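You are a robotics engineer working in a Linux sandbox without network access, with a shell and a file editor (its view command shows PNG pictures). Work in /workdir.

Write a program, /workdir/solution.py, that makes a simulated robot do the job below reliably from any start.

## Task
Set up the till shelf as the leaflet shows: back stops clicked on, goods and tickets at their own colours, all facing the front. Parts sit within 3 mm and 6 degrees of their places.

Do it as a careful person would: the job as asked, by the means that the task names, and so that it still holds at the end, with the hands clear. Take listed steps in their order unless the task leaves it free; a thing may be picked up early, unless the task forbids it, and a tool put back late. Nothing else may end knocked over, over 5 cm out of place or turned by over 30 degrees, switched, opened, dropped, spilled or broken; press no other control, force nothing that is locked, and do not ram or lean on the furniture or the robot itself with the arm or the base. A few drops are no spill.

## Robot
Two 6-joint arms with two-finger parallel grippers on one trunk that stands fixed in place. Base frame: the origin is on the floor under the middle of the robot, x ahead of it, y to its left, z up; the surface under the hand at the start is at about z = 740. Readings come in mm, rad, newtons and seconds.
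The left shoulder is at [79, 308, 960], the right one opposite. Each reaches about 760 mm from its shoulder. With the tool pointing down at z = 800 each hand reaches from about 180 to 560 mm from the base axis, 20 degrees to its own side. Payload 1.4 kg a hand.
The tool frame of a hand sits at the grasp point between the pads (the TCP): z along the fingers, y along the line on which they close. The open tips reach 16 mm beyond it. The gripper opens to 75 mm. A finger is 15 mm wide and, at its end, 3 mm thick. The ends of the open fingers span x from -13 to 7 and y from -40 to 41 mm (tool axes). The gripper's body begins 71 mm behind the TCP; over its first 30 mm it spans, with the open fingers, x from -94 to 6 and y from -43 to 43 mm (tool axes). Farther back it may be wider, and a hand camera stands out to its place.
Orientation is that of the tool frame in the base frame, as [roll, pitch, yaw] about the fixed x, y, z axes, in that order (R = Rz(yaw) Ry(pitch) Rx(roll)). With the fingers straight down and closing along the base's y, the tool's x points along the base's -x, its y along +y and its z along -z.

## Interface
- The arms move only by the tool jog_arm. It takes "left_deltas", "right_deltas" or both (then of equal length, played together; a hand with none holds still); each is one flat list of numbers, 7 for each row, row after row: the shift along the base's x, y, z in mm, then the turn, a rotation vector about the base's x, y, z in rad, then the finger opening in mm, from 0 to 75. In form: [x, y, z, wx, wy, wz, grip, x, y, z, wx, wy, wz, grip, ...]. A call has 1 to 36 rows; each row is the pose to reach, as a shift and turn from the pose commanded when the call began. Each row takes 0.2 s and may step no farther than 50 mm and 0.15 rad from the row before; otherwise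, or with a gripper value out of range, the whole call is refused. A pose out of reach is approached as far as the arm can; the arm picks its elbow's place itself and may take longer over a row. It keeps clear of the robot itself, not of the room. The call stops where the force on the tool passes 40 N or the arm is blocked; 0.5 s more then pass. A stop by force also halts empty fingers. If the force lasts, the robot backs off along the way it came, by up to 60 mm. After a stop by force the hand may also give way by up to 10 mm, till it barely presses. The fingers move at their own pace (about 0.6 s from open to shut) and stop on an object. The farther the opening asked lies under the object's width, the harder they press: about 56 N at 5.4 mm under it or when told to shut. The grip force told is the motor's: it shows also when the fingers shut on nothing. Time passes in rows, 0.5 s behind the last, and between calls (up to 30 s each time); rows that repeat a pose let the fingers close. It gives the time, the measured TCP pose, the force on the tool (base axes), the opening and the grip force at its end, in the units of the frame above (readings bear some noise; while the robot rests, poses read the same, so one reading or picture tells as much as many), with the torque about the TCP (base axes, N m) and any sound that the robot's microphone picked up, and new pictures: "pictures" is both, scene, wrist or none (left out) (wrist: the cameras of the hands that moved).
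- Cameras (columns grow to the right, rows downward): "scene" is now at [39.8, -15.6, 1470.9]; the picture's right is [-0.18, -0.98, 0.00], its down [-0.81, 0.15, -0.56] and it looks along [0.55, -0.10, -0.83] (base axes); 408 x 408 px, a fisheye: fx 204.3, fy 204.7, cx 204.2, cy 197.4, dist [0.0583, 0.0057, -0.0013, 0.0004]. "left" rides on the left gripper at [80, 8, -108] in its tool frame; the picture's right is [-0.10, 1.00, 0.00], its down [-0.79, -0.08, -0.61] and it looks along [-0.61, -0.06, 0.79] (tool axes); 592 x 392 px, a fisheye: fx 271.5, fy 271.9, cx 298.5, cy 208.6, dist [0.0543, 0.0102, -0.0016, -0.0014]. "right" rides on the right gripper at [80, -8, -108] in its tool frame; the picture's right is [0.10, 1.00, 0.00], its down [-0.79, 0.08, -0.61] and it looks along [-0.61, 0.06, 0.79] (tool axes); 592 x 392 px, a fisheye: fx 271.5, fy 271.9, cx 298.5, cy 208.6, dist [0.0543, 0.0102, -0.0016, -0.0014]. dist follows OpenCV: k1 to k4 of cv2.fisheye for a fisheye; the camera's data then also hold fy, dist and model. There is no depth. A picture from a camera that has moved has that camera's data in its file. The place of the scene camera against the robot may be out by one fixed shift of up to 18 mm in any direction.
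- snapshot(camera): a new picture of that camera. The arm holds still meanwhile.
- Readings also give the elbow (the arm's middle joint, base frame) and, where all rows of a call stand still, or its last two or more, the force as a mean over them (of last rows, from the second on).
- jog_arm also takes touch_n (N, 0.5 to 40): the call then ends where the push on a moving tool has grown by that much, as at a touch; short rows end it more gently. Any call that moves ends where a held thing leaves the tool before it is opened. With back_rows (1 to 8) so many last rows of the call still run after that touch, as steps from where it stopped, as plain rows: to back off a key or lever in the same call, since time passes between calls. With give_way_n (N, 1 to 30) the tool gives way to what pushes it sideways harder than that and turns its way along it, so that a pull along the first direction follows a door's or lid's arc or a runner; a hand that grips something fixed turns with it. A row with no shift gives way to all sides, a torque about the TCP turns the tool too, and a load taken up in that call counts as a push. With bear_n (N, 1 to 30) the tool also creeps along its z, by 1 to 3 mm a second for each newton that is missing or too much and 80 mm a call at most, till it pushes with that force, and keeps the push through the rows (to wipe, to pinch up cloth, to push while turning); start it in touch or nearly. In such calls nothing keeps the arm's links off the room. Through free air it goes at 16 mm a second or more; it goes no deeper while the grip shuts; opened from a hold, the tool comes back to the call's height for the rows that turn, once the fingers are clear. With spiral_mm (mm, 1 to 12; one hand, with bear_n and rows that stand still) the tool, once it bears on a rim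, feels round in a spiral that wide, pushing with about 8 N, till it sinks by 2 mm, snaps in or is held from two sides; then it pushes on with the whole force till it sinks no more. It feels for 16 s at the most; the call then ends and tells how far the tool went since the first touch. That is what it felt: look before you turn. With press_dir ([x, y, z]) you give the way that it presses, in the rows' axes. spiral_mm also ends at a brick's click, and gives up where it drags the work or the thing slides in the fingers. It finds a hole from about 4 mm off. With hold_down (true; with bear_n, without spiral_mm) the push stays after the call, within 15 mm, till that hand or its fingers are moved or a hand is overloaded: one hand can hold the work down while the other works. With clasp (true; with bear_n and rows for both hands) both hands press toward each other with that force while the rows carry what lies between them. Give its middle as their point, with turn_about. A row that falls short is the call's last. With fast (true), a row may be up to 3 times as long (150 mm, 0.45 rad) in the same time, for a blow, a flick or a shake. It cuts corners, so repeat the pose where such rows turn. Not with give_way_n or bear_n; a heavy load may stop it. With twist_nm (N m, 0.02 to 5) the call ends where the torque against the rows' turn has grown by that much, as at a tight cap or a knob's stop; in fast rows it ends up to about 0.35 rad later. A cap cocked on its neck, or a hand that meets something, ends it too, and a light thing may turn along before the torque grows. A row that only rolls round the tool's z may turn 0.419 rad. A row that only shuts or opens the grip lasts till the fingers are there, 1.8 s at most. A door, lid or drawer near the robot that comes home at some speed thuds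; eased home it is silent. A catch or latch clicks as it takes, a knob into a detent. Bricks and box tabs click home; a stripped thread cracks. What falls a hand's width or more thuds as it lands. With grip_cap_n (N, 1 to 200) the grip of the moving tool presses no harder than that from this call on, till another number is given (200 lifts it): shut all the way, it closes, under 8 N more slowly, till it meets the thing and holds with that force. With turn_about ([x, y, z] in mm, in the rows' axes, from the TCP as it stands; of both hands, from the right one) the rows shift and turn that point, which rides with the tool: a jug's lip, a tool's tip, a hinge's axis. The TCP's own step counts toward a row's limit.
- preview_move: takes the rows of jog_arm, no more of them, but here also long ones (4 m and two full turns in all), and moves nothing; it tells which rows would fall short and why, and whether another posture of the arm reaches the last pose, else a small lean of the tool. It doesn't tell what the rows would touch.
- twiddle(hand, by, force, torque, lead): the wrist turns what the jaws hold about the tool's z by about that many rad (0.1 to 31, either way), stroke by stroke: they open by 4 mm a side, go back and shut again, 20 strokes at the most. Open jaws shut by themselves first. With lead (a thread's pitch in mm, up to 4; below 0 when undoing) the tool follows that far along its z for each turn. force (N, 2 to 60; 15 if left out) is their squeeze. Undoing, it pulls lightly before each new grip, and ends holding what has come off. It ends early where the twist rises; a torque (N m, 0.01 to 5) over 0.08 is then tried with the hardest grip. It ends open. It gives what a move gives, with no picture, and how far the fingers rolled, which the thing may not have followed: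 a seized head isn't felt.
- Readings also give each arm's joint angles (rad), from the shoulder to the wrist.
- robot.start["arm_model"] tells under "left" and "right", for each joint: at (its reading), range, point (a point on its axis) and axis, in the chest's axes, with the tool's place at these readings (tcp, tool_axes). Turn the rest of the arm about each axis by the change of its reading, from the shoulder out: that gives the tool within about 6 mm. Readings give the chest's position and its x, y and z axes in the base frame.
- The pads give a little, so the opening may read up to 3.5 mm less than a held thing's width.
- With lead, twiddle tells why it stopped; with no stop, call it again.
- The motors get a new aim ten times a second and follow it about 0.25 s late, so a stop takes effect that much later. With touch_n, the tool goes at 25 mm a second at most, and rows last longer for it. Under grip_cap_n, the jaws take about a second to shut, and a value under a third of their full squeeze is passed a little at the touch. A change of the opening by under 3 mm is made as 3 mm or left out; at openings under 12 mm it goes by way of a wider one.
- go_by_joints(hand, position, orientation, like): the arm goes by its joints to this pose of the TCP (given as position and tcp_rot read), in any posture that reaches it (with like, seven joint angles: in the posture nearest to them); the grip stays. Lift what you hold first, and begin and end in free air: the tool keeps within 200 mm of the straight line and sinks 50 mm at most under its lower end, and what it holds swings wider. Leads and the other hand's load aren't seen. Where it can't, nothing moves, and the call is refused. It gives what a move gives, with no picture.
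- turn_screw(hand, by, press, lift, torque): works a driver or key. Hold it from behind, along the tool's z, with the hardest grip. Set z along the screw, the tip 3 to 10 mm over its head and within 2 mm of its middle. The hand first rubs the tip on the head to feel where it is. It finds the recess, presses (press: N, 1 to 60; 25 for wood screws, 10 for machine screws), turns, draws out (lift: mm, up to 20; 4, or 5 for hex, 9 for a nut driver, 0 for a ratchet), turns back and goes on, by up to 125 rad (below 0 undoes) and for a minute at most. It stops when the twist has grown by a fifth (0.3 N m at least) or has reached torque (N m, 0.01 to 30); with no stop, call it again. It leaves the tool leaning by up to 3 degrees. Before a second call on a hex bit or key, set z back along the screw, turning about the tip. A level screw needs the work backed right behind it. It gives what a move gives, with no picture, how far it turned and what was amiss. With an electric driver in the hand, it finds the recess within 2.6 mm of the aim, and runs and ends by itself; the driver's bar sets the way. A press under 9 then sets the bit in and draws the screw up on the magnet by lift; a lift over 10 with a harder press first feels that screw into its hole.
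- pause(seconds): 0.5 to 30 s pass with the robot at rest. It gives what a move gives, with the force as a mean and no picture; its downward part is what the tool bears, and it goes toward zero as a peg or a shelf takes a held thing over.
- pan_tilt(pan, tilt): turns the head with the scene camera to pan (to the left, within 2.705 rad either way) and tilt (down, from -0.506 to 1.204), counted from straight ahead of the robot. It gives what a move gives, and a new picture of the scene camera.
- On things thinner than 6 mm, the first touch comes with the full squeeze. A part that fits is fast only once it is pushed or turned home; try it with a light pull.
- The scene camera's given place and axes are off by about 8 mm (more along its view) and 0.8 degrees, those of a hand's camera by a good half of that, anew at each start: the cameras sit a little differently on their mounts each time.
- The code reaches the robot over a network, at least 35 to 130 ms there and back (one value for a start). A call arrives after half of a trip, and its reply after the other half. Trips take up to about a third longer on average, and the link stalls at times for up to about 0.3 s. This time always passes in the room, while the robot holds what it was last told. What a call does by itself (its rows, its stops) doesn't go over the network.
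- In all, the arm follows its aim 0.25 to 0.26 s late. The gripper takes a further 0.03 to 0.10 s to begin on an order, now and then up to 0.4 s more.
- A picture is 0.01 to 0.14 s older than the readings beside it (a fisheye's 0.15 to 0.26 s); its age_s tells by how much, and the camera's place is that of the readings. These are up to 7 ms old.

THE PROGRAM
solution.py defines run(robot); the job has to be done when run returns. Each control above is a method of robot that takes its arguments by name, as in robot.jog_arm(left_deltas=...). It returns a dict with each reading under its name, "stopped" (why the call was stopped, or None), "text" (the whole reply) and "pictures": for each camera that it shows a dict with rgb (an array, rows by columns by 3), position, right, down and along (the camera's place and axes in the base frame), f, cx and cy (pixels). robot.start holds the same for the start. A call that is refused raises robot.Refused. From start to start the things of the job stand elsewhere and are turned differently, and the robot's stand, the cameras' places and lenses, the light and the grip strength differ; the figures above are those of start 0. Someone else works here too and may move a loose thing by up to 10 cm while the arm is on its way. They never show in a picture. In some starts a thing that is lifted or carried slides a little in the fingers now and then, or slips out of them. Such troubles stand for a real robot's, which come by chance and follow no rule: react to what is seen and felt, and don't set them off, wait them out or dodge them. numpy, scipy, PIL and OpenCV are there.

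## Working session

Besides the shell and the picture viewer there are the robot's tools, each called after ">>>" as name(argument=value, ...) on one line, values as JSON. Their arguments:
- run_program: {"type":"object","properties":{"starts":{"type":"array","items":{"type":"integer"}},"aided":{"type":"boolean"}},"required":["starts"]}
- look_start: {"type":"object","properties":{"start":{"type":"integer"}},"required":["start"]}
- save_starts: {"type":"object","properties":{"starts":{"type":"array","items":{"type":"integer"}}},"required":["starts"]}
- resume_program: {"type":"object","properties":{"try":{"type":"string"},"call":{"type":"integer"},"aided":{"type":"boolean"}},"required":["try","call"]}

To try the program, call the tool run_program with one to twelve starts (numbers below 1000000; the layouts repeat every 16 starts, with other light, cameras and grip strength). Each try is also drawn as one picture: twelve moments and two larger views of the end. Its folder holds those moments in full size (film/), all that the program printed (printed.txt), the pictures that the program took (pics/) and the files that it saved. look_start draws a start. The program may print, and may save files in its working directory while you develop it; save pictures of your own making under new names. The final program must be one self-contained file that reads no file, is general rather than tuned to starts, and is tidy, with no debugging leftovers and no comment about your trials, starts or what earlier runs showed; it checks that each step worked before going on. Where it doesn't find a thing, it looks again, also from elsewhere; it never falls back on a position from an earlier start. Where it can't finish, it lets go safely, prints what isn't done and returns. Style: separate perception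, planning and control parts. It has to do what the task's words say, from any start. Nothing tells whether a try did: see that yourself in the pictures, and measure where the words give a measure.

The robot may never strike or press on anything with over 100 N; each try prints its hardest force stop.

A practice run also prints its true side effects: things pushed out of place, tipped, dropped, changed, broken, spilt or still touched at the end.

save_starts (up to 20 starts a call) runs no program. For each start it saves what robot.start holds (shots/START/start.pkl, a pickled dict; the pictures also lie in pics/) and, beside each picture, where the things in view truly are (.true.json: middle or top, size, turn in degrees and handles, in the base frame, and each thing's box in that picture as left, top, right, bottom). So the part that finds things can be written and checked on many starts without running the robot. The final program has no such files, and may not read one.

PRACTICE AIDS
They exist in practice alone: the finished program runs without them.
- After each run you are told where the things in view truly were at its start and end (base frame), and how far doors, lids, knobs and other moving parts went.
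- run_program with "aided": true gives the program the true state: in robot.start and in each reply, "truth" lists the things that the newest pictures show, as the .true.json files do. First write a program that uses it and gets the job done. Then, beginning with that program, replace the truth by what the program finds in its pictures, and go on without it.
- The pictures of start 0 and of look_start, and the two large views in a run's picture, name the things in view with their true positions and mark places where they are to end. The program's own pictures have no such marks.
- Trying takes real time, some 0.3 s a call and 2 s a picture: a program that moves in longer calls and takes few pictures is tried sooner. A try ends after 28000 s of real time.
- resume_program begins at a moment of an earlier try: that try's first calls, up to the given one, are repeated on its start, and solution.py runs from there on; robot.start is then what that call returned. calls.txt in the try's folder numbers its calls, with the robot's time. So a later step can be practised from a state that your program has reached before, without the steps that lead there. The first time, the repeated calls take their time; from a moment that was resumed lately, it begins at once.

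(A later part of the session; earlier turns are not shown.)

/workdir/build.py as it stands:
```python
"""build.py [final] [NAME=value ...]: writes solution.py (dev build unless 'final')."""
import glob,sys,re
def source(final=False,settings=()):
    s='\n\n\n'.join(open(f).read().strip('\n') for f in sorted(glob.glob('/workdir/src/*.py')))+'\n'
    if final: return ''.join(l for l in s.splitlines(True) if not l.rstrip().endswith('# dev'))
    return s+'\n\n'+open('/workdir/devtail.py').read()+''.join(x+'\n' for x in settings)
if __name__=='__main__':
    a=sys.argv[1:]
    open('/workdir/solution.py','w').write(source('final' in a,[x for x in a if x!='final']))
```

```bash
cd /workdir && python build.py && python -c "import ast;ast.parse(open('solution.py').read())" && cp -r src tmp/src_ctx15a && cat devtail.py
```

```text
import os, pickle, time, traceback
ONLY = None; LIMIT = 1300
_T0 = time.time(); _LOG = []; _NOW = [0.0]; _N = [0]
np.set_printoptions(precision=1, suppress=True, linewidth=200, floatmode='fixed')
def skipped(goal):
    return ONLY is not None and not any(w in goal.name for w in ONLY)
def _w(*a):
    with open('log.txt', 'a') as f: print('%4d %6.1f' % (_N[0], _NOW[0]), *a, file=f)
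def _tw(t): return '%s %s' % (np.array(t[:3]), np.array(t[3:]) / DEG)
def _overlay(view, name):
    sc = 2; pic = view.picture; im = cv2.resize(pic.rgb, None, fx=sc, fy=sc, interpolation=cv2.INTER_CUBIC)
    for t in view.traced():
        o = view.outline(t, 4); px, _ = o.seen(pic, inverse(view.camera) @ t.place)
        for q, cr in zip(px, o.before == o.behind):
            cv2.circle(im, tuple(np.rint(((q + .5) * sc - .5) * 16).astype(int)), 10, (0, 255, 255) if cr else (255, 0, 0) if view.lacks(t) else (255, 255, 0), -1, cv2.LINE_AA, 4)
    cv2.imwrite(name, im[::-1, ::-1, ::-1])
_TRUE = {}; _JOB = []
_NAMES = {'green bottle': 'hand gel bottle', 'pink bottle': 'bubble mix bottle', 'blue box': 'cotton bud box', 'back stop': 'back stop', 'divider': 'shelf divider', **{c + ' ticket': c + ' price ticket' for c in ('pink', 'blue', 'green')}}
def _truth(part):
    if 'shelf' not in _TRUE or not _JOB: return ''
    s = _TRUE['shelf']; S = upright(s['centre'][0], s['centre'][1], 740, (s['yaw'] + 90) * DEG) @ pose((6.0, 0, 0))
    mine = inverse(_JOB[0].bench.shelf.place) @ part.place; c = apply(mine, part.model.centre)
    same = [(apply(inverse(S), t['centre']), t) for t in _TRUE['all'] if t['name'] == _NAMES[part.name]]
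    if not same: return 'T none'
    p, t = min(same, key=lambda e: norm(e[0] - c))
    if lies(mine) or t['tilt'] > 15: return 'T err %s tilt %.0f/%.0f' % (c - p, lean_of(mine) / DEG, t['tilt'])
    return 'T err %s yaw %.0f/%.0f tilt %.0f/%.0f' % (c - p, yaw_of(mine) / DEG, t['yaw'] - s['yaw'], lean_of(mine) / DEG, t['tilt'])
def log(what, *a):
    if what == 'send':
        arm, aims, r = a; _LOG.append(('send', _N[0], arm.side, np.array(aims), arm.joints, r['stopped'], r[arm.side + '_contact_force'], arm.weight))
    elif what == 'follow':
        arm, joints, heading = a; _LOG.append(('follow', _N[0], arm.side, joints, heading, arm.joints, arm.weight, arm.sliding_trim.copy()))
        _w('follow', arm.side[0], len(joints) - 1, 'rows, short', np.rint((joints[-1] - arm.joints) * 1000).astype(int), heading, 'mm', arm.model.tool(joints[-1])[:3, 3] - arm.tool()[:3, 3], 'open %.1f' % arm.opening)
    elif what == 'pulse':
        arm, want, got, lead = a; _LOG.append(('pulse', _N[0], arm.side, want, got, lead, arm.joints, arm.weight))
        _w('   pulse', np.rint(want * 1000).astype(int), '->', np.rint(got * 1000).astype(int))
    elif what == 'settle': _w('  miss', a[1])
    elif what == 'grip': _w('grip', a[0].asked_opening, '->', a[0].opening, 'N', a[1][a[0].side + '_gripper_force'], a[1]['stopped'])
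    elif what == 'look':
        arm, view, cam, focus = a; tool0 = cam @ inverse(arm.model.mount); tool1 = view.camera @ inverse(arm.model.mount)
        s = ' '.join('%s:%.2f/%d' % (''.join(w[0] for w in t.name.split()) + ('*' if t is focus or t is arm.load else ''), view.support[t], view.count[t]) for t in view.count if view.count[t] > 10)
        _w('LOOK', arm.side[0], 'tool', _tw(difference(tool1, tool0)), ('grip ' + _tw(difference(arm.load.place, tool1 @ arm.grip))) if arm.load else '', s, 'col %.2f ' % view.colour_fit(arm.load or focus) + _truth(arm.load or focus) if (arm.load or focus) in view.things else '')
        _LOG.append(('truth', _N[0], _TRUE.get('all')))
        _LOG.append(('look', _N[0], arm.side, arm.joints, arm.opening, arm.model.mount, cam, view.doubt, view.camera, view.doubt_left, arm.grip if arm.load else None, [(t.name, t.place, t.spread, t in view.riders) for t in view.things], arm.weight))
    elif what == 'route': _w('route', a[0].side, None if a[1] is None else [np.rint(a[0].model.tool(v)[:3, 3]).astype(int).tolist() for v in a[1]])
    elif what == 'plan':
        t = a[0]; z = t.grasp[:3, 2]; _st = lambda p: 'top %s' % p[:3, 2].round(1).tolist() if lies(p) else 'yaw %.0f' % (yaw_of(p) / DEG); _w('PLAN', t.part.name, np.rint(t.part.place[:3, 3]), _st(t.part.place), '->', t.goal.name, np.rint(t.goal.place[:2, 3]), _st(t.goal.place), t.arm.side, 'tilt %.0f yaw %.0f cost %.1f' % (np.arccos(-z[2]) / DEG, np.arctan2(z[1], z[0]) / DEG, t.cost))
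    elif what == 'survey':
        _JOB[:] = a[:1]
        if a[0].bench: _w('survey', a[0].bench.shelf.place[:2, 3], '%.1f' % (yaw_of(a[0].bench.shelf.place) / DEG), [(p.name, *np.rint(p.place[:2, 3]).astype(int).tolist()) for p in a[0].bench.parts])
    elif what == 'offset': _w('OFF', a[0], a[1].name, _tw(a[1].offset_of(a[2])), _truth(a[2]) if a[0] not in ('plunged',) else '')
    elif what == 'located':
        p, spot, v = a
        if v.shows(p): _w('  locate', p.name, np.rint(spot), '->', p.middle(), 'top', p.place[:3, 2].round(2).tolist(), 'back', p.place[:3, 0].round(2).tolist(), 'support %.2f/%d col %.2f' % (v.support.get(p, -1), v.count.get(p, 0), v.colour_fit(p)))
    elif what == 'sought':
        if a[4]: _w('SOUGHT', a[0].name, _tw(difference(a[0].place, a[1])), 'support %.2f -> %.2f' % (a[2].support.get(a[0], -1), a[3].support[a[0]]))
    else: _w(what, *a)
class _Counted:
    def __init__(self, robot): self._r = robot; self.start = robot.start; self.Refused = robot.Refused
    def __getattr__(self, name):
        f = getattr(self._r, name)
        def call(**kw):
            if _NOW[0] > LIMIT or time.time() - _T0 > 7000: raise RuntimeError('dev limit')
            _N[0] += 1; r = f(**kw)
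            if 'time_s' in r: _NOW[0] = r['time_s']
            if r.get('truth'):
                _TRUE['all'] = r['truth']
                for t in r['truth']:
                    if t['name'] == 'till shelf': _TRUE['shelf'] = t
            odd = [l for l in r.get('text', '').split('\n') if l and not l.startswith(('left_', 'right_', 'time', 'chest', 'head', 'left joints allow', 'right joints allow', 'stops so far', 'mean force'))]
            odd = [l[:300] for l in odd if 'truth' not in l]
            if odd and name != 'snapshot' and name != 'pan_tilt': _w('!!', odd)
            return r
        return call
_run = run
def run(robot):
    try: _run(_Counted(robot))
    except Exception: _w(traceback.format_exc()); print(traceback.format_exc()[-200:])
    pickle.dump(_LOG, open('log.pkl', 'wb')); print('wall %.0f s, sim %.0f s, calls %d' % (time.time() - _T0, _NOW[0], _N[0]))
```

>>> run_program(starts=[144,145,146,147,148,149,150,151,152,153,154,155])

```text
start 144: the program ran to its end; ended at 1154 s after 844 calls; force stops 0; side effects: none; picture: runs/037_start144/film.png
truly, at the start (base frame, mm): shelf divider middle [540.0, 153.0, 775.0], turned -90.0 degrees; shelf divider middle [540.0, 107.0, 775.0], turned -90.0 degrees; bubble mix bottle middle [539.0, -269.0, 801.0], turned -85.0 degrees; bubble mix bottle middle [639.0, -370.0, 801.0], turned -102.0 degrees; pink price ticket middle [585.0, 225.0, 769.0], turned -90.0 degrees; cotton bud box middle [637.0, -256.0, 799.0], turned -115.0 degrees; cotton bud box middle [435.0, -390.0, 799.0], turned -98.0 degrees; blue price ticket middle [465.0, 225.0, 769.0], turned -90.0 degrees; hand gel bottle middle [465.0, -243.0, 803.0], turned -109.0 degrees; hand gel bottle middle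 [540.0, -378.0, 803.0], turned -106.0 degrees; green price ticket middle [525.0, 225.0, 769.0], turned -90.0 degrees; back stop middle [443.0, 295.0, 774.0], turned -82.0 degrees; back stop middle [540.0, 312.0, 774.0], turned -81.0 degrees; back stop middle [727.0, 272.0, 774.0], turned -95.0 degrees; till shelf middle [534.0, -50.0, 774.0], turned -90.0 degrees
truly, at the end (base frame, mm): shelf divider middle [541.0, -2.0, 791.0], turned -90.0 degrees; shelf divider middle [540.0, -85.0, 791.0], turned -90.0 degrees; bubble mix bottle middle [490.0, 27.0, 825.0], turned -91.0 degrees; bubble mix bottle middle [543.0, 26.0, 825.0], turned -91.0 degrees; pink price ticket middle [448.0, 27.0, 769.0], turned -90.0 degrees; cotton bud box middle [522.0, -43.0, 823.0], turned -91.0 degrees; cotton bud box middle [485.0, -43.0, 823.0], turned -91.0 degrees; blue price ticket middle [448.0, -43.0, 769.0], turned -90.0 degrees; hand gel bottle middle [485.0, -121.0, 827.0], turned -91.0 degrees; hand gel bottle middle [525.0, -121.0, 827.0], turned -91.0 degrees; green price ticket middle [448.0, -120.0, 769.0], turned -90.0 degrees
blue ticket: the blue ticket has not stayed in its place
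blue ticket: the blue ticket has not stayed in its place
blue ticket: the blue ticket has not stayed in its place
pink ticket: the pink ticket has not stayed in its place
pink ticket: the fingers missed the pink ticket
pink ticket: the pink ticket has not stayed in its place
pink ticket: the pink ticket has not stayed in its place
second look: the pink ticket has not stayed in its place
pink ticket: the pink ticket has not stayed in its place
pink ticket: the pink ticket has not stayed in its place
pink ticket: the pink ticket has not stayed in its place
pink ticket: the pink ticket has not stayed in its place
The shelf is set up.
wall 2331 s, sim 1154 s, calls 844

start 145: the program ran to its end; ended at 589 s after 407 calls; force stops 0; side effects: none; picture: runs/037_start145/film.png
truly, at the start (base frame, mm): shelf divider middle [540.0, 103.0, 775.0], turned -90.0 degrees; shelf divider middle [540.0, 57.0, 775.0], turned -90.0 degrees; bubble mix bottle middle [561.0, -310.0, 801.0], turned -85.0 degrees; bubble mix bottle middle [690.0, -368.0, 801.0], turned -86.0 degrees; pink price ticket middle [585.0, 175.0, 769.0], turned -90.0 degrees; cotton bud box middle [716.0, -191.0, 799.0], turned -89.0 degrees; cotton bud box middle [440.0, -405.0, 799.0], turned -59.0 degrees; blue price ticket middle [465.0, 175.0, 769.0], turned -90.0 degrees; hand gel bottle middle [404.0, -278.0, 803.0], turned -114.0 degrees; hand gel bottle middle [536.0, -414.0, 803.0], turned -83.0 degrees; green price ticket middle [525.0, 175.0, 769.0], turned -90.0 degrees; back stop middle [363.0, 213.0, 774.0], turned -60.0 degrees; back stop middle [516.0, 283.0, 774.0], turned -106.0 degrees; back stop middle [689.0, 176.0, 774.0], turned -105.0 degrees
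truly, at the end (base frame, mm): shelf divider middle [539.0, -51.0, 791.0], turned -90.0 degrees; shelf divider middle [539.0, -135.0, 791.0], turned -90.0 degrees; bubble mix bottle middle [491.0, -23.0, 825.0], turned -90.0 degrees; bubble mix bottle middle [543.0, -24.0, 825.0], turned -91.0 degrees; pink price ticket middle [448.0, -23.0, 769.0], turned -89.0 degrees; cotton bud box middle [522.0, -93.0, 823.0], turned -90.0 degrees; cotton bud box middle [485.0, -92.0, 823.0], turned -90.0 degrees; blue price ticket middle [447.0, -93.0, 769.0], turned -90.0 degrees; hand gel bottle middle [485.0, -170.0, 827.0], turned -90.0 degrees; hand gel bottle middle [525.0, -170.0, 827.0], turned -90.0 degrees; green price ticket middle [447.0, -170.0, 769.0], turned -90.0 degrees
back stop of the blue lane: the back stop cannot be taken and brought there
The shelf is set up.
wall 1237 s, sim 589 s, calls 407

start 146: the program ran to its end; ended at 648 s after 454 calls; force stops 0; side effects: none; picture: runs/037_start146/film.png
truly, at the start (base frame, mm): shelf divider middle [540.0, 153.0, 775.0], turned -90.0 degrees; shelf divider middle [540.0, 107.0, 775.0], turned -90.0 degrees; bubble mix bottle middle [561.0, -270.0, 801.0], turned -88.0 degrees; bubble mix bottle middle [697.0, -371.0, 801.0], turned -65.0 degrees; pink price ticket middle [585.0, 225.0, 769.0], turned -90.0 degrees; cotton bud box middle [657.0, -275.0, 799.0], turned -97.0 degrees; cotton bud box middle [440.0, -351.0, 799.0], turned -53.0 degrees; blue price ticket middle [465.0, 225.0, 769.0], turned -90.0 degrees; hand gel bottle middle [442.0, -249.0, 803.0], turned -75.0 degrees; hand gel bottle middle [553.0, -380.0, 803.0], turned -78.0 degrees; green price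 ticket middle [525.0, 225.0, 769.0], turned -90.0 degrees; back stop middle [416.0, 265.0, 774.0], turned -116.0 degrees; back stop middle [470.0, 326.0, 774.0], turned -69.0 degrees; back stop middle [527.0, 330.0, 774.0], turned -91.0 degrees; till shelf middle [534.0, -50.0, 774.0], turned -90.0 degrees
truly, at the end (base frame, mm): shelf divider middle [540.0, -2.0, 791.0], turned -90.0 degrees; shelf divider middle [539.0, -85.0, 791.0], turned -90.0 degrees; bubble mix bottle middle [542.0, 26.0, 825.0], turned -91.0 degrees; bubble mix bottle middle [490.0, 28.0, 825.0], turned -91.0 degrees; pink price ticket middle [448.0, 27.0, 769.0], turned -91.0 degrees; cotton bud box middle [484.0, -43.0, 823.0], turned -90.0 degrees; cotton bud box middle [522.0, -44.0, 823.0], turned -90.0 degrees; blue price ticket middle [448.0, -43.0, 769.0], turned -90.0 degrees; hand gel bottle middle [525.0, -120.0, 827.0], turned -90.0 degrees; hand gel bottle middle [484.0, -121.0, 827.0], turned -90.0 degrees; green price ticket middle [448.0, -120.0, 769.0], turned -90.0 degrees
green ticket: the green ticket has not stayed in its place
pink ticket: the pink ticket has not stayed in its place
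The shelf is set up.
wall 1408 s, sim 648 s, calls 454

start 147: the program ran to its end; ended at 678 s after 476 calls; force stops 0; side effects: none; picture: runs/037_start147/film.png
truly, at the start (base frame, mm): shelf divider middle [540.0, 153.0, 775.0], turned -90.0 degrees; shelf divider middle [540.0, 107.0, 775.0], turned -90.0 degrees; bubble mix bottle middle [544.0, -267.0, 801.0], turned -92.0 degrees; bubble mix bottle middle [699.0, -362.0, 801.0], turned -96.0 degrees; pink price ticket middle [585.0, 225.0, 769.0], turned -90.0 degrees; cotton bud box middle [646.0, -242.0, 799.0], turned -88.0 degrees; cotton bud box middle [441.0, -332.0, 799.0], turned -103.0 degrees; blue price ticket middle [465.0, 225.0, 769.0], turned -90.0 degrees; hand gel bottle middle [437.0, -227.0, 803.0], turned -80.0 degrees; hand gel bottle middle [568.0, -348.0, 803.0], turned -113.0 degrees; green price ticket middle [525.0, 225.0, 769.0], turned -90.0 degrees; back stop middle [468.0, 316.0, 774.0], turned -81.0 degrees; back stop middle [413.0, 235.0, 774.0], turned -107.0 degrees; back stop middle [553.0, 365.0, 774.0], turned -68.0 degrees
truly, at the end (base frame, mm): shelf divider middle [540.0, -1.0, 791.0], turned -90.0 degrees; shelf divider middle [540.0, -85.0, 791.0], turned -90.0 degrees; bubble mix bottle middle [491.0, 26.0, 825.0], turned -92.0 degrees; bubble mix bottle middle [543.0, 26.0, 825.0], turned -90.0 degrees; pink price ticket middle [448.0, 27.0, 769.0], turned -90.0 degrees; cotton bud box middle [521.0, -43.0, 823.0], turned -90.0 degrees; cotton bud box middle [484.0, -43.0, 823.0], turned -90.0 degrees; blue price ticket middle [448.0, -43.0, 769.0], turned -90.0 degrees; hand gel bottle middle [485.0, -120.0, 827.0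], turned -91.0 degrees; hand gel bottle middle [525.0, -120.0, 827.0], turned -91.0 degrees; green price ticket middle [448.0, -120.0, 769.0], turned -90.0 degrees
right divider: the divider does not sit right
The shelf is set up.
wall 1402 s, sim 678 s, calls 476

start 148: the program ran to its end; ended at 730 s after 481 calls; force stops 0; side effects: none; picture: runs/037_start148/film.png
truly, at the start (base frame, mm): shelf divider middle [540.0, 103.0, 775.0], turned -90.0 degrees; shelf divider middle [540.0, 57.0, 775.0], turned -90.0 degrees; bubble mix bottle middle [541.0, -256.0, 801.0], turned -105.0 degrees; bubble mix bottle middle [613.0, -427.0, 801.0], turned -89.0 degrees; pink price ticket middle [585.0, 175.0, 769.0], turned -90.0 degrees; cotton bud box middle [668.0, -320.0, 799.0], turned -97.0 degrees; cotton bud box middle [407.0, -390.0, 799.0], turned -114.0 degrees; blue price ticket middle [465.0, 175.0, 769.0], turned -90.0 degrees; hand gel bottle middle [424.0, -277.0, 803.0], turned -63.0 degrees; hand gel bottle middle [541.0, -445.0, 803.0], turned -102.0 degrees; green price ticket middle [525.0, 175.0, 769.0], turned -90.0 degrees; back stop middle [378.0, 145.0, 774.0], turned -82.0 degrees; back stop middle [526.0, 270.0, 774.0], turned -118.0 degrees; back stop middle [652.0, 191.0, 774.0], turned -111.0 degrees; till shelf middle [534.0, -100.0, 774.0], turned -90.0 degrees
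truly, at the end (base frame, mm): shelf divider middle [540.0, -51.0, 791.0], turned -90.0 degrees; shelf divider middle [539.0, -135.0, 791.0], turned -90.0 degrees; bubble mix bottle middle [491.0, -24.0, 825.0], turned -90.0 degrees; bubble mix bottle middle [544.0, -23.0, 825.0], turned -90.0 degrees; pink price ticket middle [449.0, -23.0, 769.0], turned -89.0 degrees; cotton bud box middle [521.0, -94.0, 823.0], turned -90.0 degrees; cotton bud box middle [485.0, -93.0, 823.0], turned -90.0 degrees; blue price ticket middle [447.0, -93.0, 769.0], turned -90.0 degrees; hand gel bottle middle [485.0, -170.0, 827.0], turned -90.0 degrees; hand gel bottle middle [525.0, -169.0, 827.0], turned -90.0 degrees; green price ticket middle [448.0, -170.0, 769.0], turned -91.0 degrees
green ticket: the green ticket has not stayed in its place
second look: the pink ticket has not stayed in its place
The shelf is set up.
wall 1411 s, sim 730 s, calls 481

start 149: the program ran to its end; ended at 722 s after 504 calls; force stops 0; side effects: none; picture: runs/037_start149/film.png
truly, at the start (base frame, mm): shelf divider middle [490.0, 503.0, 775.0], turned -90.0 degrees; shelf divider middle [490.0, 457.0, 775.0], turned -90.0 degrees; bubble mix bottle middle [490.0, 143.0, 801.0], turned -100.0 degrees; bubble mix bottle middle [667.0, -4.0, 801.0], turned -93.0 degrees; pink price ticket middle [535.0, 575.0, 769.0], turned -90.0 degrees; cotton bud box middle [655.0, 231.0, 799.0], turned -66.0 degrees; cotton bud box middle [481.0, 22.0, 799.0], turned -69.0 degrees; blue price ticket middle [415.0, 575.0, 769.0], turned -90.0 degrees; hand gel bottle middle [305.0, 195.0, 803.0], turned -64.0 degrees; hand gel bottle middle [401.0, 116.0, 803.0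], turned -103.0 degrees; green price ticket middle [475.0, 575.0, 769.0], turned -90.0 degrees; back stop middle [332.0, 690.0, 774.0], turned -115.0 degrees; back stop middle [605.0, 558.0, 774.0], turned -56.0 degrees; back stop middle [647.0, 643.0, 774.0], turned -59.0 degrees; till shelf middle [484.0, 300.0, 774.0], turned -90.0 degrees
truly, at the end (base frame, mm): shelf divider middle [490.0, 349.0, 791.0], turned -90.0 degrees; shelf divider middle [490.0, 265.0, 791.0], turned -90.0 degrees; bubble mix bottle middle [442.0, 377.0, 825.0], turned -91.0 degrees; bubble mix bottle middle [493.0, 378.0, 825.0], turned -89.0 degrees; pink price ticket middle [398.0, 376.0, 769.0], turned -90.0 degrees; cotton bud box middle [434.0, 307.0, 823.0], turned -90.0 degrees; cotton bud box middle [472.0, 307.0, 823.0], turned -90.0 degrees; blue price ticket middle [398.0, 307.0, 769.0], turned -90.0 degrees; hand gel bottle middle [475.0, 229.0, 827.0], turned -90.0 degrees; hand gel bottle middle [434.0, 231.0, 827.0], turned -90.0 degrees; green price ticket middle [398.0, 230.0, 769.0], turned -91.0 degrees
blue ticket: the blue ticket has not stayed in its place
blue ticket: the blue ticket has not stayed in its place
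blue ticket: the blue ticket has not stayed in its place
The shelf is set up.
wall 1464 s, sim 722 s, calls 504

start 150: the program ran to its end; ended at 734 s after 538 calls; force stops 0; side effects: none; picture: runs/037_start150/film.png
truly, at the start (base frame, mm): shelf divider middle [490.0, 503.0, 775.0], turned -90.0 degrees; shelf divider middle [490.0, 457.0, 775.0], turned -90.0 degrees; bubble mix bottle middle [490.0, 137.0, 801.0], turned -86.0 degrees; bubble mix bottle middle [680.0, 10.0, 801.0], turned -80.0 degrees; pink price ticket middle [535.0, 575.0, 769.0], turned -90.0 degrees; cotton bud box middle [593.0, 100.0, 799.0], turned -80.0 degrees; cotton bud box middle [296.0, 85.0, 799.0], turned -101.0 degrees; blue price ticket middle [415.0, 575.0, 769.0], turned -90.0 degrees; hand gel bottle middle [387.0, 107.0, 803.0], turned -96.0 degrees; hand gel bottle middle [524.0, 35.0, 803.0], turned -96.0 degrees; green price ticket middle [475.0, 575.0, 769.0], turned -90.0 degrees; back stop middle [354.0, 675.0, 774.0], turned -73.0 degrees; back stop middle [604.0, 584.0, 774.0], turned -87.0 degrees; back stop middle [567.0, 706.0, 774.0], turned -98.0 degrees; till shelf middle [484.0, 300.0, 774.0], turned -90.0 degrees
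truly, at the end (base frame, mm): shelf divider middle [490.0, 349.0, 791.0], turned -90.0 degrees; shelf divider middle [491.0, 266.0, 791.0], turned -90.0 degrees; bubble mix bottle middle [493.0, 378.0, 825.0], turned -92.0 degrees; bubble mix bottle middle [441.0, 377.0, 825.0], turned -90.0 degrees; pink price ticket middle [398.0, 377.0, 769.0], turned -90.0 degrees; cotton bud box middle [434.0, 308.0, 823.0], turned -90.0 degrees; cotton bud box middle [471.0, 308.0, 823.0], turned -90.0 degrees; blue price ticket middle [398.0, 306.0, 769.0], turned -90.0 degrees; hand gel bottle middle [435.0, 230.0, 827.0], turned -90.0 degrees; hand gel bottle middle [475.0, 230.0, 827.0], turned -90.0 degrees; green price ticket middle [398.0, 230.0, 769.0], turned -90.0 degrees
green ticket: the green ticket has not stayed in its place
green ticket: the green ticket has not stayed in its place
green ticket: the green ticket has not stayed in its place
green ticket: the green ticket has not stayed in its place
The shelf is set up.
wall 1498 s, sim 734 s, calls 538

start 151: the program ran to its end; ended at 683 s after 484 calls; force stops 0; side effects: none; picture: runs/037_start151/film.png
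truly, at the start (base frame, mm): shelf divider middle [540.0, 153.0, 775.0], turned -90.0 degrees; shelf divider middle [540.0, 107.0, 775.0], turned -90.0 degrees; bubble mix bottle middle [535.0, -234.0, 801.0], turned -73.0 degrees; bubble mix bottle middle [663.0, -373.0, 801.0], turned -106.0 degrees; pink price ticket middle [585.0, 225.0, 769.0], turned -90.0 degrees; cotton bud box middle [602.0, -255.0, 799.0], turned -89.0 degrees; cotton bud box middle [442.0, -386.0, 799.0], turned -60.0 degrees; blue price ticket middle [465.0, 225.0, 769.0], turned -90.0 degrees; hand gel bottle middle [445.0, -230.0, 803.0], turned -88.0 degrees; hand gel bottle middle [532.0, -363.0, 803.0], turned -70.0 degrees; green price ticket middle [525.0, 225.0, 769.0], turned -90.0 degrees; back stop middle [403.0, 289.0, 774.0], turned -114.0 degrees; back stop middle [528.0, 320.0, 774.0], turned -74.0 degrees; back stop middle [619.0, 328.0, 774.0], turned -110.0 degrees; till shelf middle [534.0, -50.0, 774.0], turned -90.0 degrees
truly, at the end (base frame, mm): shelf divider middle [540.0, -1.0, 791.0], turned -90.0 degrees; shelf divider middle [540.0, -85.0, 791.0], turned -90.0 degrees; bubble mix bottle middle [491.0, 27.0, 825.0], turned -90.0 degrees; bubble mix bottle middle [542.0, 27.0, 825.0], turned -90.0 degrees; pink price ticket middle [448.0, 27.0, 769.0], turned -90.0 degrees; cotton bud box middle [522.0, -44.0, 823.0], turned -90.0 degrees; cotton bud box middle [485.0, -44.0, 823.0], turned -90.0 degrees; blue price ticket middle [448.0, -43.0, 769.0], turned -90.0 degrees; hand gel bottle middle [484.0, -120.0, 827.0], turned -90.0 degrees; hand gel bottle middle [525.0, -120.0, 827.0], turned -90.0 degrees; green price ticket middle [448.0, -121.0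, 769.0], turned -90.0 degrees
front blue box: the right arm was stopped: stopped in row 5 (right hand): the held thing left the tool; the commanded pose is now the measured one
green ticket: the green ticket has not stayed in its place
green ticket: the green ticket has not stayed in its place
The shelf is set up.
wall 1460 s, sim 683 s, calls 484

start 152: the program ran to its end; ended at 592 s after 391 calls; force stops 0; side effects: none; picture: runs/037_start152/film.png
truly, at the start (base frame, mm): shelf divider middle [540.0, 153.0, 775.0], turned -90.0 degrees; shelf divider middle [540.0, 107.0, 775.0], turned -90.0 degrees; bubble mix bottle middle [533.0, -247.0, 801.0], turned -88.0 degrees; bubble mix bottle middle [638.0, -394.0, 801.0], turned -98.0 degrees; pink price ticket middle [585.0, 225.0, 769.0], turned -90.0 degrees; cotton bud box middle [652.0, -228.0, 799.0], turned -78.0 degrees; cotton bud box middle [341.0, -299.0, 799.0], turned -75.0 degrees; blue price ticket middle [465.0, 225.0, 769.0], turned -90.0 degrees; hand gel bottle middle [461.0, -219.0, 803.0], turned -102.0 degrees; hand gel bottle middle [552.0, -341.0, 803.0], turned -100.0 degrees; green price ticket middle [525.0, 225.0, 769.0], turned -90.0 degrees; back stop middle [363.0, 250.0, 774.0], turned -121.0 degrees; back stop middle [412.0, 185.0, 774.0], turned -59.0 degrees; back stop middle [712.0, 273.0, 774.0], turned -76.0 degrees
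truly, at the end (base frame, mm): shelf divider middle [540.0, -1.0, 791.0], turned -90.0 degrees; shelf divider middle [540.0, -85.0, 791.0], turned -90.0 degrees; bubble mix bottle middle [543.0, 26.0, 825.0], turned -91.0 degrees; bubble mix bottle middle [491.0, 27.0, 825.0], turned -89.0 degrees; pink price ticket middle [448.0, 27.0, 769.0], turned -90.0 degrees; cotton bud box middle [485.0, -44.0, 823.0], turned -90.0 degrees; cotton bud box middle [523.0, -45.0, 823.0], turned -90.0 degrees; blue price ticket middle [448.0, -43.0, 769.0], turned -90.0 degrees; hand gel bottle middle [525.0, -120.0, 827.0], turned -90.0 degrees; hand gel bottle middle [484.0, -120.0, 827.0], turned -91.0 degrees; green price ticket middle [448.0, -120.0, 769.0], turned -90.0 degrees
The shelf is set up.
wall 1202 s, sim 592 s, calls 391

start 153: the program ran to its end; ended at 701 s after 507 calls; force stops 0; side effects: none; picture: runs/037_start153/film.png
truly, at the start (base frame, mm): shelf divider middle [540.0, 153.0, 775.0], turned -90.0 degrees; shelf divider middle [540.0, 107.0, 775.0], turned -90.0 degrees; bubble mix bottle middle [562.0, -242.0, 801.0], turned -106.0 degrees; bubble mix bottle middle [747.0, -284.0, 801.0], turned -100.0 degrees; pink price ticket middle [585.0, 225.0, 769.0], turned -90.0 degrees; cotton bud box middle [709.0, -181.0, 799.0], turned -89.0 degrees; cotton bud box middle [405.0, -376.0, 799.0], turned -69.0 degrees; blue price ticket middle [465.0, 225.0, 769.0], turned -90.0 degrees; hand gel bottle middle [431.0, -244.0, 803.0], turned -80.0 degrees; hand gel bottle middle [538.0, -337.0, 803.0], turned -71.0 degrees; green price ticket middle [525.0, 225.0, 769.0], turned -90.0 degrees; back stop middle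 [474.0, 364.0, 774.0], turned -112.0 degrees; back stop middle [524.0, 324.0, 774.0], turned -77.0 degrees; back stop middle [723.0, 198.0, 774.0], turned -84.0 degrees; till shelf middle [534.0, -50.0, 774.0], turned -90.0 degrees
truly, at the end (base frame, mm): shelf divider middle [540.0, -1.0, 791.0], turned -90.0 degrees; shelf divider middle [540.0, -85.0, 791.0], turned -90.0 degrees; bubble mix bottle middle [492.0, 27.0, 825.0], turned -90.0 degrees; bubble mix bottle middle [543.0, 26.0, 825.0], turned -90.0 degrees; pink price ticket middle [447.0, 27.0, 769.0], turned -90.0 degrees; cotton bud box middle [522.0, -43.0, 823.0], turned -90.0 degrees; cotton bud box middle [484.0, -43.0, 823.0], turned -90.0 degrees; blue price ticket middle [448.0, -43.0, 769.0], turned -90.0 degrees; hand gel bottle middle [526.0, -122.0, 827.0], turned -90.0 degrees; hand gel bottle middle [485.0, -120.0, 827.0], turned -90.0 degrees; green price ticket middle [447.0, -120.0, 769.0], turned -90.0 degrees
blue ticket: the blue ticket has not stayed in its place
blue ticket: the blue ticket has not stayed in its place
pink ticket: the pink ticket has not stayed in its place
The shelf is set up.
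wall 1497 s, sim 701 s, calls 507

start 154: the program ran to its end; ended at 765 s after 546 calls; force stops 0; side effects: none; picture: runs/037_start154/film.png
truly, at the start (base frame, mm): shelf divider middle [490.0, 503.0, 775.0], turned -90.0 degrees; shelf divider middle [490.0, 457.0, 775.0], turned -90.0 degrees; bubble mix bottle middle [509.0, 84.0, 801.0], turned -106.0 degrees; bubble mix bottle middle [620.0, -3.0, 801.0], turned -71.0 degrees; pink price ticket middle [535.0, 575.0, 769.0], turned -90.0 degrees; cotton bud box middle [589.0, 132.0, 799.0], turned -93.0 degrees; cotton bud box middle [409.0, 113.0, 799.0], turned -68.0 degrees; blue price ticket middle [415.0, 575.0, 769.0], turned -90.0 degrees; hand gel bottle middle [324.0, 158.0, 803.0], turned -125.0 degrees; hand gel bottle middle [490.0, 0.0, 803.0], turned -73.0 degrees; green price ticket middle [475.0, 575.0, 769.0], turned -90.0 degrees; back stop middle [301.0, 661.0, 774.0], turned -122.0 degrees; back stop middle [352.0, 654.0, 774.0], turned -88.0 degrees; back stop middle [634.0, 689.0, 774.0], turned -92.0 degrees
truly, at the end (base frame, mm): shelf divider middle [490.0, 349.0, 791.0], turned -90.0 degrees; shelf divider middle [490.0, 265.0, 791.0], turned -90.0 degrees; bubble mix bottle middle [494.0, 377.0, 825.0], turned -90.0 degrees; bubble mix bottle middle [443.0, 377.0, 825.0], turned -90.0 degrees; pink price ticket middle [398.0, 377.0, 769.0], turned -90.0 degrees; cotton bud box middle [434.0, 308.0, 823.0], turned -90.0 degrees; cotton bud box middle [473.0, 307.0, 823.0], turned -90.0 degrees; blue price ticket middle [398.0, 307.0, 769.0], turned -90.0 degrees; hand gel bottle middle [435.0, 229.0, 827.0], turned -89.0 degrees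; hand gel bottle middle [475.0, 230.0, 827.0], turned -91.0 degrees; green price ticket middle [398.0, 230.0, 769.0], turned -90.0 degrees
blue ticket: the blue ticket has not stayed in its place
green ticket: the green ticket has not stayed in its place
green ticket: the green ticket has not stayed in its place
green ticket: the green ticket has not stayed in its place
The shelf is set up.
wall 1605 s, sim 765 s, calls 546

start 155: the program ran to its end; ended at 934 s after 689 calls; force stops 0; side effects: none; picture: runs/037_start155/film.png
truly, at the start (base frame, mm): shelf divider middle [540.0, 153.0, 775.0], turned -90.0 degrees; shelf divider middle [540.0, 107.0, 775.0], turned -90.0 degrees; bubble mix bottle middle [538.0, -263.0, 801.0], turned -69.0 degrees; bubble mix bottle middle [668.0, -326.0, 801.0], turned -96.0 degrees; pink price ticket middle [585.0, 225.0, 769.0], turned -90.0 degrees; cotton bud box middle [650.0, -231.0, 799.0], turned -71.0 degrees; cotton bud box middle [451.0, -370.0, 799.0], turned -51.0 degrees; blue price ticket middle [465.0, 225.0, 769.0], turned -90.0 degrees; hand gel bottle middle [454.0, -224.0, 803.0], turned -71.0 degrees; hand gel bottle middle [567.0, -385.0, 803.0], turned -90.0 degrees; green price ticket middle [525.0, 225.0, 769.0], turned -90.0 degrees; back stop middle [365.0, 272.0, 774.0], turned -91.0 degrees; back stop middle [518.0, 313.0, 774.0], turned -78.0 degrees; back stop middle [653.0, 254.0, 774.0], turned -124.0 degrees; till shelf middle [534.0, -50.0, 774.0], turned -90.0 degrees
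truly, at the end (base frame, mm): shelf divider middle [540.0, -1.0, 791.0], turned -90.0 degrees; shelf divider middle [540.0, -85.0, 791.0], turned -90.0 degrees; bubble mix bottle middle [542.0, 27.0, 825.0], turned -90.0 degrees; bubble mix bottle middle [491.0, 26.0, 825.0], turned -91.0 degrees; pink price ticket middle [448.0, 27.0, 769.0], turned -90.0 degrees; cotton bud box middle [484.0, -43.0, 823.0], turned -90.0 degrees; cotton bud box middle [523.0, -45.0, 823.0], turned -90.0 degrees; blue price ticket middle [448.0, -43.0, 769.0], turned -90.0 degrees; hand gel bottle middle [485.0, -120.0, 827.0], turned -90.0 degrees; hand gel bottle middle [526.0, -120.0, 827.0], turned -93.0 degrees; green price ticket middle [447.0, -120.0, 769.0], turned -90.0 degrees
blue ticket: the blue ticket has not stayed in its place
blue ticket: the blue ticket has not stayed in its place
blue ticket: the blue ticket has not stayed in its place
blue ticket: the blue ticket has not stayed in its place
green ticket: the green ticket has not stayed in its place
The shelf is set up.
wall 1945 s, sim 934 s, calls 689
```

```bash
cd /workdir && cat src/g_job.py
```

```text
# ======================================================================================
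# The job
# ======================================================================================

GATE_HOVER, GATE_EXCESS = 5.0, 4.0
PROBES = ((0, 0), (0, 0), (-1, 0), (1, 0), (0, 1), (0, -1))
CLICK_FORCES = (17, 21, 24, 27)
HEAD_POSES = ((0.2, 0.95), (0.55, 0.95), (-0.25, 0.95))
SWEEP_POINTS = ((560, -330), (560, -80), (560, 150), (560, 380), (500, 620))
TRIES_IN_ALL, TRIES_IN_A_ROW, TRIES_LOST_BY_IMPASSE = 80, 4, 8


def weighting(axes, leeway, way=None):
    """Weighs a twist by the leeway in a part's axes. With a way down, the miss counts where that way ends."""
    weights = np.kron(np.eye(2), axes[:3, :3].T)
    if way is not None:
        weights[:2, 2] += weights[:2, :3] @ (way + UP)
    return weights / np.reshape(leeway, (6, 1))


class Job:
    def __init__(self, robot):
        self.robot = robot
        self.arms = {side: Arm(robot, side) for side in SIGN}
        self.models = [arm.model for arm in self.arms.values()]
        self.bench, self.steps, self.goals = None, [], []
        self.setback, self.lost, self.tries_left = None, [], TRIES_IN_ALL

    # ---- getting about

    def room(self, arm):
        return Room([thing for thing in self.bench.things if thing is not arm.load], arm.model)

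    def go(self, arm, joints):
        for other in self.arms.values():
            if other is not arm:
                self.park(other)
        self.route(arm, joints)

    def route(self, arm, joints):
        vias = plan_route(arm.model, self.room(arm), arm.joints, joints, arm.balls())
        log('route', arm, vias)  # dev
        if vias is None:
            raise Setback('there is no clear route')
        arm.travel(vias)

    def park(self, arm):
        if not arm.parked:
            self.route(arm, PARKED[arm.side])
            arm.parked = True

    def withdraw(self, arm):
        """Takes the open hand straight away from what is between its fingers."""
        _, away = way_out(arm.model, self.room(arm), arm.tool(), round(arm.asked_opening))
        arm.slide([shifted(arm.tool(), STANDOFF * unit(UP - arm.tool()[:3, 2])) if away is None else away])

    def favourite(self):
        return next((arm.model for arm in self.arms.values() if not arm.parked), None)

    # ---- looking

    def look(self, arm, focus=None):
        return self.bench.look(arm, arm.picture(), focus)

    def look_down(self, arm, point, focus=None, swing=0.0):
        self.go(arm, vantage(arm.model, point, swing=swing))
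        return self.look(arm, focus)

    def scene_picture(self, pan, tilt):
        self.robot.pan_tilt(pan=pan, tilt=tilt)
        self.robot.pause(seconds=0.5)
        return Picture(self.robot.snapshot(camera='scene')['pictures']['scene'])

    def survey(self):
        """Looks over the desk with the scene camera till the shelf and all parts are found."""
        for head in HEAD_POSES:
            if self.bench and not self.bench.missing(self.goals):
                break
            picture = self.scene_picture(*head)
            if self.bench is None:
                place, score = find_shelf(picture)
                if score < 0.45:
                    continue
                self.bench = Bench(picture, place)
                self.steps = leaflet(self.bench.shelf.place)
                self.goals = sum(self.steps, [])
            self.bench.search(self.bench.scene_view(picture), self.bench.missing(self.goals))
        log('survey', self)  # dev

    def calibrate(self, arm):
        for swing in (0.0, 0.2, -0.2):
            if not arm.model.calibrated:
                self.look_down(arm, self.bench.shelf.place[:3, 3], swing=swing)
        if not arm.model.calibrated:
            raise Impasse(f'the {arm.side} camera does not find the shelf')

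    def look_at(self, point, focus=None, swing=0.0):
        """Looks down on a point with the nearer hand."""
        arm = self.arms['left' if point[1] > 0 else 'right']
        self.calibrate(arm)
        return self.look_down(arm, point, focus, swing)

    def hunting_spots(self, kind):
        """Spots where the scene camera sees a part's colour astray, then spots all over the desk."""
        for head in HEAD_POSES:
            self.clear_hands()
            yield from self.bench.scene_view(self.scene_picture(*head)).stray_spots(kind.model)
        yield from SWEEP_POINTS

    def hunt(self, kind):
        """Looks for a part that is not where it was. It may have fallen over, or dropped onto the shelf."""
        finds = (self.bench.discover(self.look_at(np.r_[spot, DESK_Z]), kind, spot)
                 for spot in self.hunting_spots(kind))
        part = next(filter(None, finds), None) if kind.stands else None
        log('hunt', kind.name, part and part.place[:3, 3])  # dev
        if kind in self.lost:
            self.lost.remove(kind)
        if part is None:
            raise Impasse(f'the {kind.name} is not to be found')
        if part.shelved():
            goal = next(goal for goal in self.goals if goal.kind is kind and not goal.part)
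            goal.part = part
            part.expect(kind.play)
            goal.done = not goal.clicks and self.look_at(part.middle(), part).shows(part) and goal.met_by(part)

    def lose(self, part):
        self.bench.forget(part)
        self.lost += [part.kind] * part.kind.stands
        for goal in self.goals:
            if goal.part is part:
                goal.part = None

    # ---- taking a part

    def spare_parts(self, kinds):
        placed = [goal.part for goal in self.goals]
        return [part for part in self.bench.parts if part.kind in kinds and part not in placed]

    def choose(self, goal):
        """The part for a goal: one that is astray, or else with an eye on the goals that draw on the same parts."""
        if goal.part:
            return goal.part
        parts = self.spare_parts([goal.kind])
        for part in parts:
            if len(parts) == 1 or part.astray() and plan_transfer(self.models, self.bench.things, part, goal):
                return part
        kinds = [other.kind for step in self.steps if goal in step for other in step]
        pending = [other for other in self.goals if other.kind in kinds and not other.part and other is not goal]
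        spare = [part for part in self.spare_parts(kinds) if not part.astray()]
        return choose_part(self.models, self.bench.things, spare, [goal] + pending)[1] or parts[0]

    def approach(self, part, goal):
        """Brings a hand close to a part, with the part in sight."""
        seen, swings, transfer = False, [0.3, -0.3], None
        for _ in range(8):
            still_fits = seen and transfer and distance_between(part.place, transfer.origin) < 20
            transfer = (plan_transfer(self.models, self.bench.things, part, goal, self.favourite())
                        or (transfer if still_fits else None))
            if transfer is None:
                if not swings:
                    raise Impasse(f'the {part.name} cannot be taken and brought there')
                self.look_at(part.middle(), part, swings.pop())
                continue
            log('plan', transfer)  # dev
            arm = self.arms[transfer.arm.side]
            if not arm.model.calibrated:
                self.calibrate(arm)
                continue
            if seen and distance_between(arm.tool(), transfer.standoff) < 45:
                return arm, transfer
            arm.asked_opening = transfer.handle.opening
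            self.go(arm, arm.model.reach(transfer.standoff)[0])
            seen = self.look(arm, part).shows(part)
            if not seen and not self.look_down(arm, part.middle(), part).shows(part):
                self.lose(part)
                raise Setback(f'the {part.name} is not where it was')
        raise Setback(f'the {part.name} cannot be approached')

    def pick(self, arm, transfer):
        part = transfer.part
        weights = weighting(part.place, (2 if part.kind.stands else 0.8, 2, 2, 2 * DEG, 5 * DEG, 2 * DEG))
        arm.slide([transfer.standoff] * (distance_between(arm.tool(), transfer.standoff) > 15)
                  + [part.place @ transfer.grasp])
        self.look(arm, part)
        if distance_between(arm.tool(), part.place @ transfer.grasp) > 35:
            raise Setback(f'the {part.name} has been moved')
        arm.settle(part.place @ transfer.grasp, (0, 0, 0), weights, 4)
        if np.abs(arm.miss(part.place @ transfer.grasp, (0, 0, 0), weights)).max() > 5:
            raise Setback(f'the fingers do not come round the {part.name}')
        arm.take(part, transfer.handle)
        part.times_missed = 0
        for goal in self.goals:
            if goal.part is part:
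                goal.part = None
                return self.lift(arm, goal)
        arm.slide([shifted(arm.tool(), LIFT * UP)])

    # ---- setting a part down

    def can_place(self, arm, goal):
        return can_place(arm.model, self.room(arm), goal, arm.grip, arm.handle.width)

    def lift(self, arm, goal):
        """Takes the held part straight up out of a goal."""
        arm.weight = arm.load.kind.weight
        rise = goal.hover[2] - goal.offset_of(arm.load)[2]
        if rise > 5:
            arm.slide([shifted(arm.tool(), rise * UP)])

    def watch(self, arm):
        """Looks at the held part, which turns in the fingers if it is pushed onto a rim."""
        grip = arm.grip
        self.look(arm)
        if norm(difference(arm.grip, grip)[3:]) > 4 * DEG:
            raise Setback(f'the {arm.load.name} has turned in the fingers')

    def line_up(self, arm, passage, leeway):
        """Brings the held part to where a plunge takes it through a passage."""
        way = arm.plunge_way(passage[:3, 3])
        weights = weighting(passage, np.insert(leeway, 2, 3.0), way)
        height = GATE_HOVER + abs(passage[2, 0]) * arm.load.model.high[0, 0]
        for attempt in range(4):
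            tool = shifted(passage, -height * way) @ inverse(arm.grip)
            if np.abs(arm.model.exactly(tool) - arm.joints).max() > 0.06:
                arm.slide([tool])
            if not arm.settle(tool, arm.grip[:3, 3], weights) and attempt > 0:
                return
            self.watch(arm)

    def pass_gate(self, arm, goal, gate, scatter):
        """Takes the held part through a gate. If it sticks, tries again to the sides, as far out as the scatter."""
        part = arm.load
        for probe in scatter * np.array(PROBES):
            if not self.can_place(arm, goal):
                raise Setback(f'the {part.name} has slid too far in the fingers')
            self.line_up(arm, goal.at(gate.offset + np.r_[gate.leeway[:2] * probe, 0], gate.pitch), gate.leeway)
            log('offset', 'lined', goal, part)  # dev
            for shake in (False, True, True):
                arm.plunge(part.place[:3, 3], gate.left(part.kind, goal.offset_of(part)) + GATE_EXCESS, shake)
                log('offset', 'plunged', goal, part)  # dev
                self.watch(arm)
                log('offset', 'seen', goal, part)  # dev
                offset = goal.offset_of(part)
                if gate.left(part.kind, offset) < gate.slack:
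                    if gate is goal.gates[-1] and gate.missed_by(goal.shift_of(part)) > 2:
                        raise Setback(f'the {part.name} has gone down beside its place')
                    return
                if gate.missed_by(offset[:2]) > 1.2:
                    break
        raise Setback(f'the {part.name} does not go in')

    def seat(self, arm, goal):
        """Brings a part that is through its gates to the bottom, and pushes it home."""
        part = arm.load
        if goal.offset_of(part)[2] > 2 or part.kind is DIVIDER_KIND:
            arm.slide([goal.seat @ inverse(arm.grip)], 6)
        if goal.clicks:
            for force in CLICK_FORCES:
                arm.press(force)
                if arm.heard_click:
                    return
            raise Setback(f'the {part.name} does not click on')
        if goal.push:
            arm.press(goal.push)
        self.look(arm)
        log('offset', 'seated', goal, part)  # dev
        if goal in self.goals and (norm(goal.shift_of(part)) > 3 or goal.offset_of(part)[2] > 7):
            raise Setback(f'the {part.name} does not sit right')

    def hover(self, arm, goal):
        self.go(arm, arm.model.reach(goal.at(goal.hover, goal.gates[0].pitch) @ inverse(arm.grip))[0])
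        self.look(arm)

    def lower(self, arm, goal):
        """Takes the held part to a goal and down into it."""
        for scatter in (1, 2, 3):
            try:
                self.hover(arm, goal)
                if goal in self.goals and goal.kind is GOODS_KINDS[BLUE]:
                    goal.gates[0].offset[1] = mouth(goal, [other.part for other in self.steps[0]])
                    log('mouth', goal.gates[0].offset, [_truth(other.part) for other in self.steps[0]])  # dev
                for gate in goal.gates:
                    self.pass_gate(arm, goal, gate, scatter)
                return self.seat(arm, goal)
            except Setback as setback:
                log('RETRY', setback)  # dev
                if not arm.holds():
                    raise
                if goal.clicks and arm.heard_click:
                    return
                self.lift(arm, goal)
                if scatter == 3 or not self.can_place(arm, goal):
                    raise setback

    def let_down(self, arm):
        """Lowers the held part onto whatever is under it, and lets it go."""
        part = arm.load
        tools = [shifted(arm.tool(), -drop * UP) for drop in range(0, 400, 2)]
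        arm.slide([tools[np.argmax(self.room(arm).clearance(tools, arm.balls()) < 0.5)]])
        arm.let_go(arm.handle.release)
        part.set_loose()
        self.withdraw(arm)

    def put(self, arm, goal):
        """Sets the held part into a goal, lets it go, and checks that it stays there. A part that slips out right
        over its goal is looked for in it."""
        part = arm.load
        if lies(goal.place):
            self.hover(arm, goal)
            return self.let_down(arm)
        try:
            self.lower(arm, goal)
        except Setback as setback:
            if arm.holds() or goal not in self.goals or norm(goal.offset_of(part)[:2]) > 12:
                raise
            print(f'{goal.name}: {setback}')
        arm.let_go(arm.handle.release)
        goal.part, goal.done = part, goal.clicks and arm.heard_click
        part.place = goal.settled(part)
        part.expect(part.kind.play, part.place)
        self.withdraw(arm)
        goal.viewpoint = arm, arm.joints
        if goal in self.goals:
            return self.check(goal)
        if part.kind.stands:
            part.set_loose()
        self.look(arm, part)
        if not part.kind.stands:
            part.expect(SPREAD_RACKED, part.place)

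    def check(self, goal):
        """Looks at a part from where the hand left it, and in doubt from above."""
        part, (arm, joints) = goal.part, goal.viewpoint
        if arm.joints is not joints:
            self.go(arm, joints)
        seen = self.look(arm, part).shows(part)
        log('offset', 'left', goal, part)  # dev
        if not goal.clicks and (not seen or part.kind.stands and not goal.met_by(part)):
            seen = self.look_down(arm, part.place[:3, 3], part).shows(part)
            log('offset', 'again', goal, part)  # dev
        if not goal.clicks:
            goal.done = seen and goal.met_by(part)
        if not goal.done:
            if part.kind in TICKET_KINDS.values():
                goal.lean_against(part)
            raise Setback(f'the {part.name} has not stayed in its place')
        part.expect(part.kind.play, goal.settled(part))

    def check_tickets(self, step):
        """A ticket that is let go a little off the upright sinks slowly to one side of its pocket."""
        tickets = [goal for goal in step if goal.kind in TICKET_KINDS.values()]
        if tickets:
            self.robot.pause(seconds=30)
        for goal in tickets[::-1]:
            self.check(goal)

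    # ---- the whole

    def set_aside(self, arm):
        """Puts the held part back in its rack or on the desk. Failing that, lets it down where it is."""
        part = arm.load
        for rest in itertools.islice(plan_rests(arm.model, self.bench.things, part, arm.grip, arm.handle.width), 2):
            try:
                return self.put(arm, rest)
            except Setback:
                if not arm.holds():
                    raise
        self.let_down(arm)
        self.lose(part)

    def recover(self):
        """Frees the hands, takes them out of the way, and looks for what has been lost."""
        for arm in self.arms.values():
            if arm.holds():
                self.set_aside(arm)
            elif arm.load:
                self.lose(arm.load)
                arm.let_go(arm.handle.opening)
                self.withdraw(arm)
            elif self.room(arm).clearance([arm.tool()], arm.balls())[0] < 20:
                self.withdraw(arm)
            if arm.command_in_doubt:
                self.park(arm)
                arm.jump(PARKED[arm.side])
        while self.lost:
            self.hunt(self.lost[-1])

    def attempt(self, name, step, *arguments):
        """Does a step, after making good the last setback. Tells whether that went well."""
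        try:
            if self.setback or self.lost:
                self.recover()
            self.setback = None
            step(*arguments)
        except (Setback, self.robot.Refused) as setback:
            log('SETBACK', setback)  # dev
            print(f'{name}: {setback}')
            self.setback = setback
        return self.setback is None

    def carry(self, goal):
        while not goal.part and not self.spare_parts([goal.kind]):
            self.hunt(goal.kind)
        if goal.done:
            return
        part = self.choose(goal)
        if part.astray():
            self.look_at(part.middle(), part)
        elif any(other.astray() and other.overlaps(goal) for other in self.bench.parts):
            raise Impasse('a fallen part lies in the way')
        arm, transfer = self.approach(part, goal)
        self.pick(arm, transfer)
        self.put(arm, transfer.goal)

    def clear_hands(self):
        for arm in self.arms.values():
            self.park(arm)

    def work_on(self, goal):
        for _ in range(TRIES_IN_A_ROW):
            if goal.done or self.tries_left <= 0:
                return
            self.tries_left -= 1
            self.attempt(goal.name, self.carry, goal)
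            if isinstance(self.setback, (Impasse, self.robot.Refused)):
                self.tries_left -= TRIES_LOST_BY_IMPASSE
                return

    def work(self):
        """Works on the first step of the leaflet that is not done, till all are done or the tries are used up."""
        while self.tries_left > 0:
            step = next((step for step in self.steps if not all(goal.done for goal in step)), None)
            step = next(filter(lambda s: not all(g.done for g in s), ([g for g in s if not skipped(g)] for s in self.steps)), None)  # dev
            if step is None:
                return
            for goal in step:
                self.work_on(goal)
            if all(goal.done for goal in step):
                self.attempt('second look', self.check_tickets, step)

    def do(self):
        for arm in self.arms.values():
            arm.jump(PARKED[arm.side])
            arm.parked = True
        self.survey()
        if self.bench is None:
            return print('Nothing is done: the shelf was not found.')
        self.lost = self.bench.missing(self.goals)
        self.work()
        for _ in range(3):
            if self.attempt('clearing the hands', self.clear_hands):
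                break
        undone = [goal.name for goal in self.goals if not goal.done]
        undone = [goal.name for goal in self.goals if not goal.done and not skipped(goal)]  # dev
        print('Not done: ' + ', '.join(undone) if undone else 'The shelf is set up.')


def run(robot):
    Job(robot).do()
```

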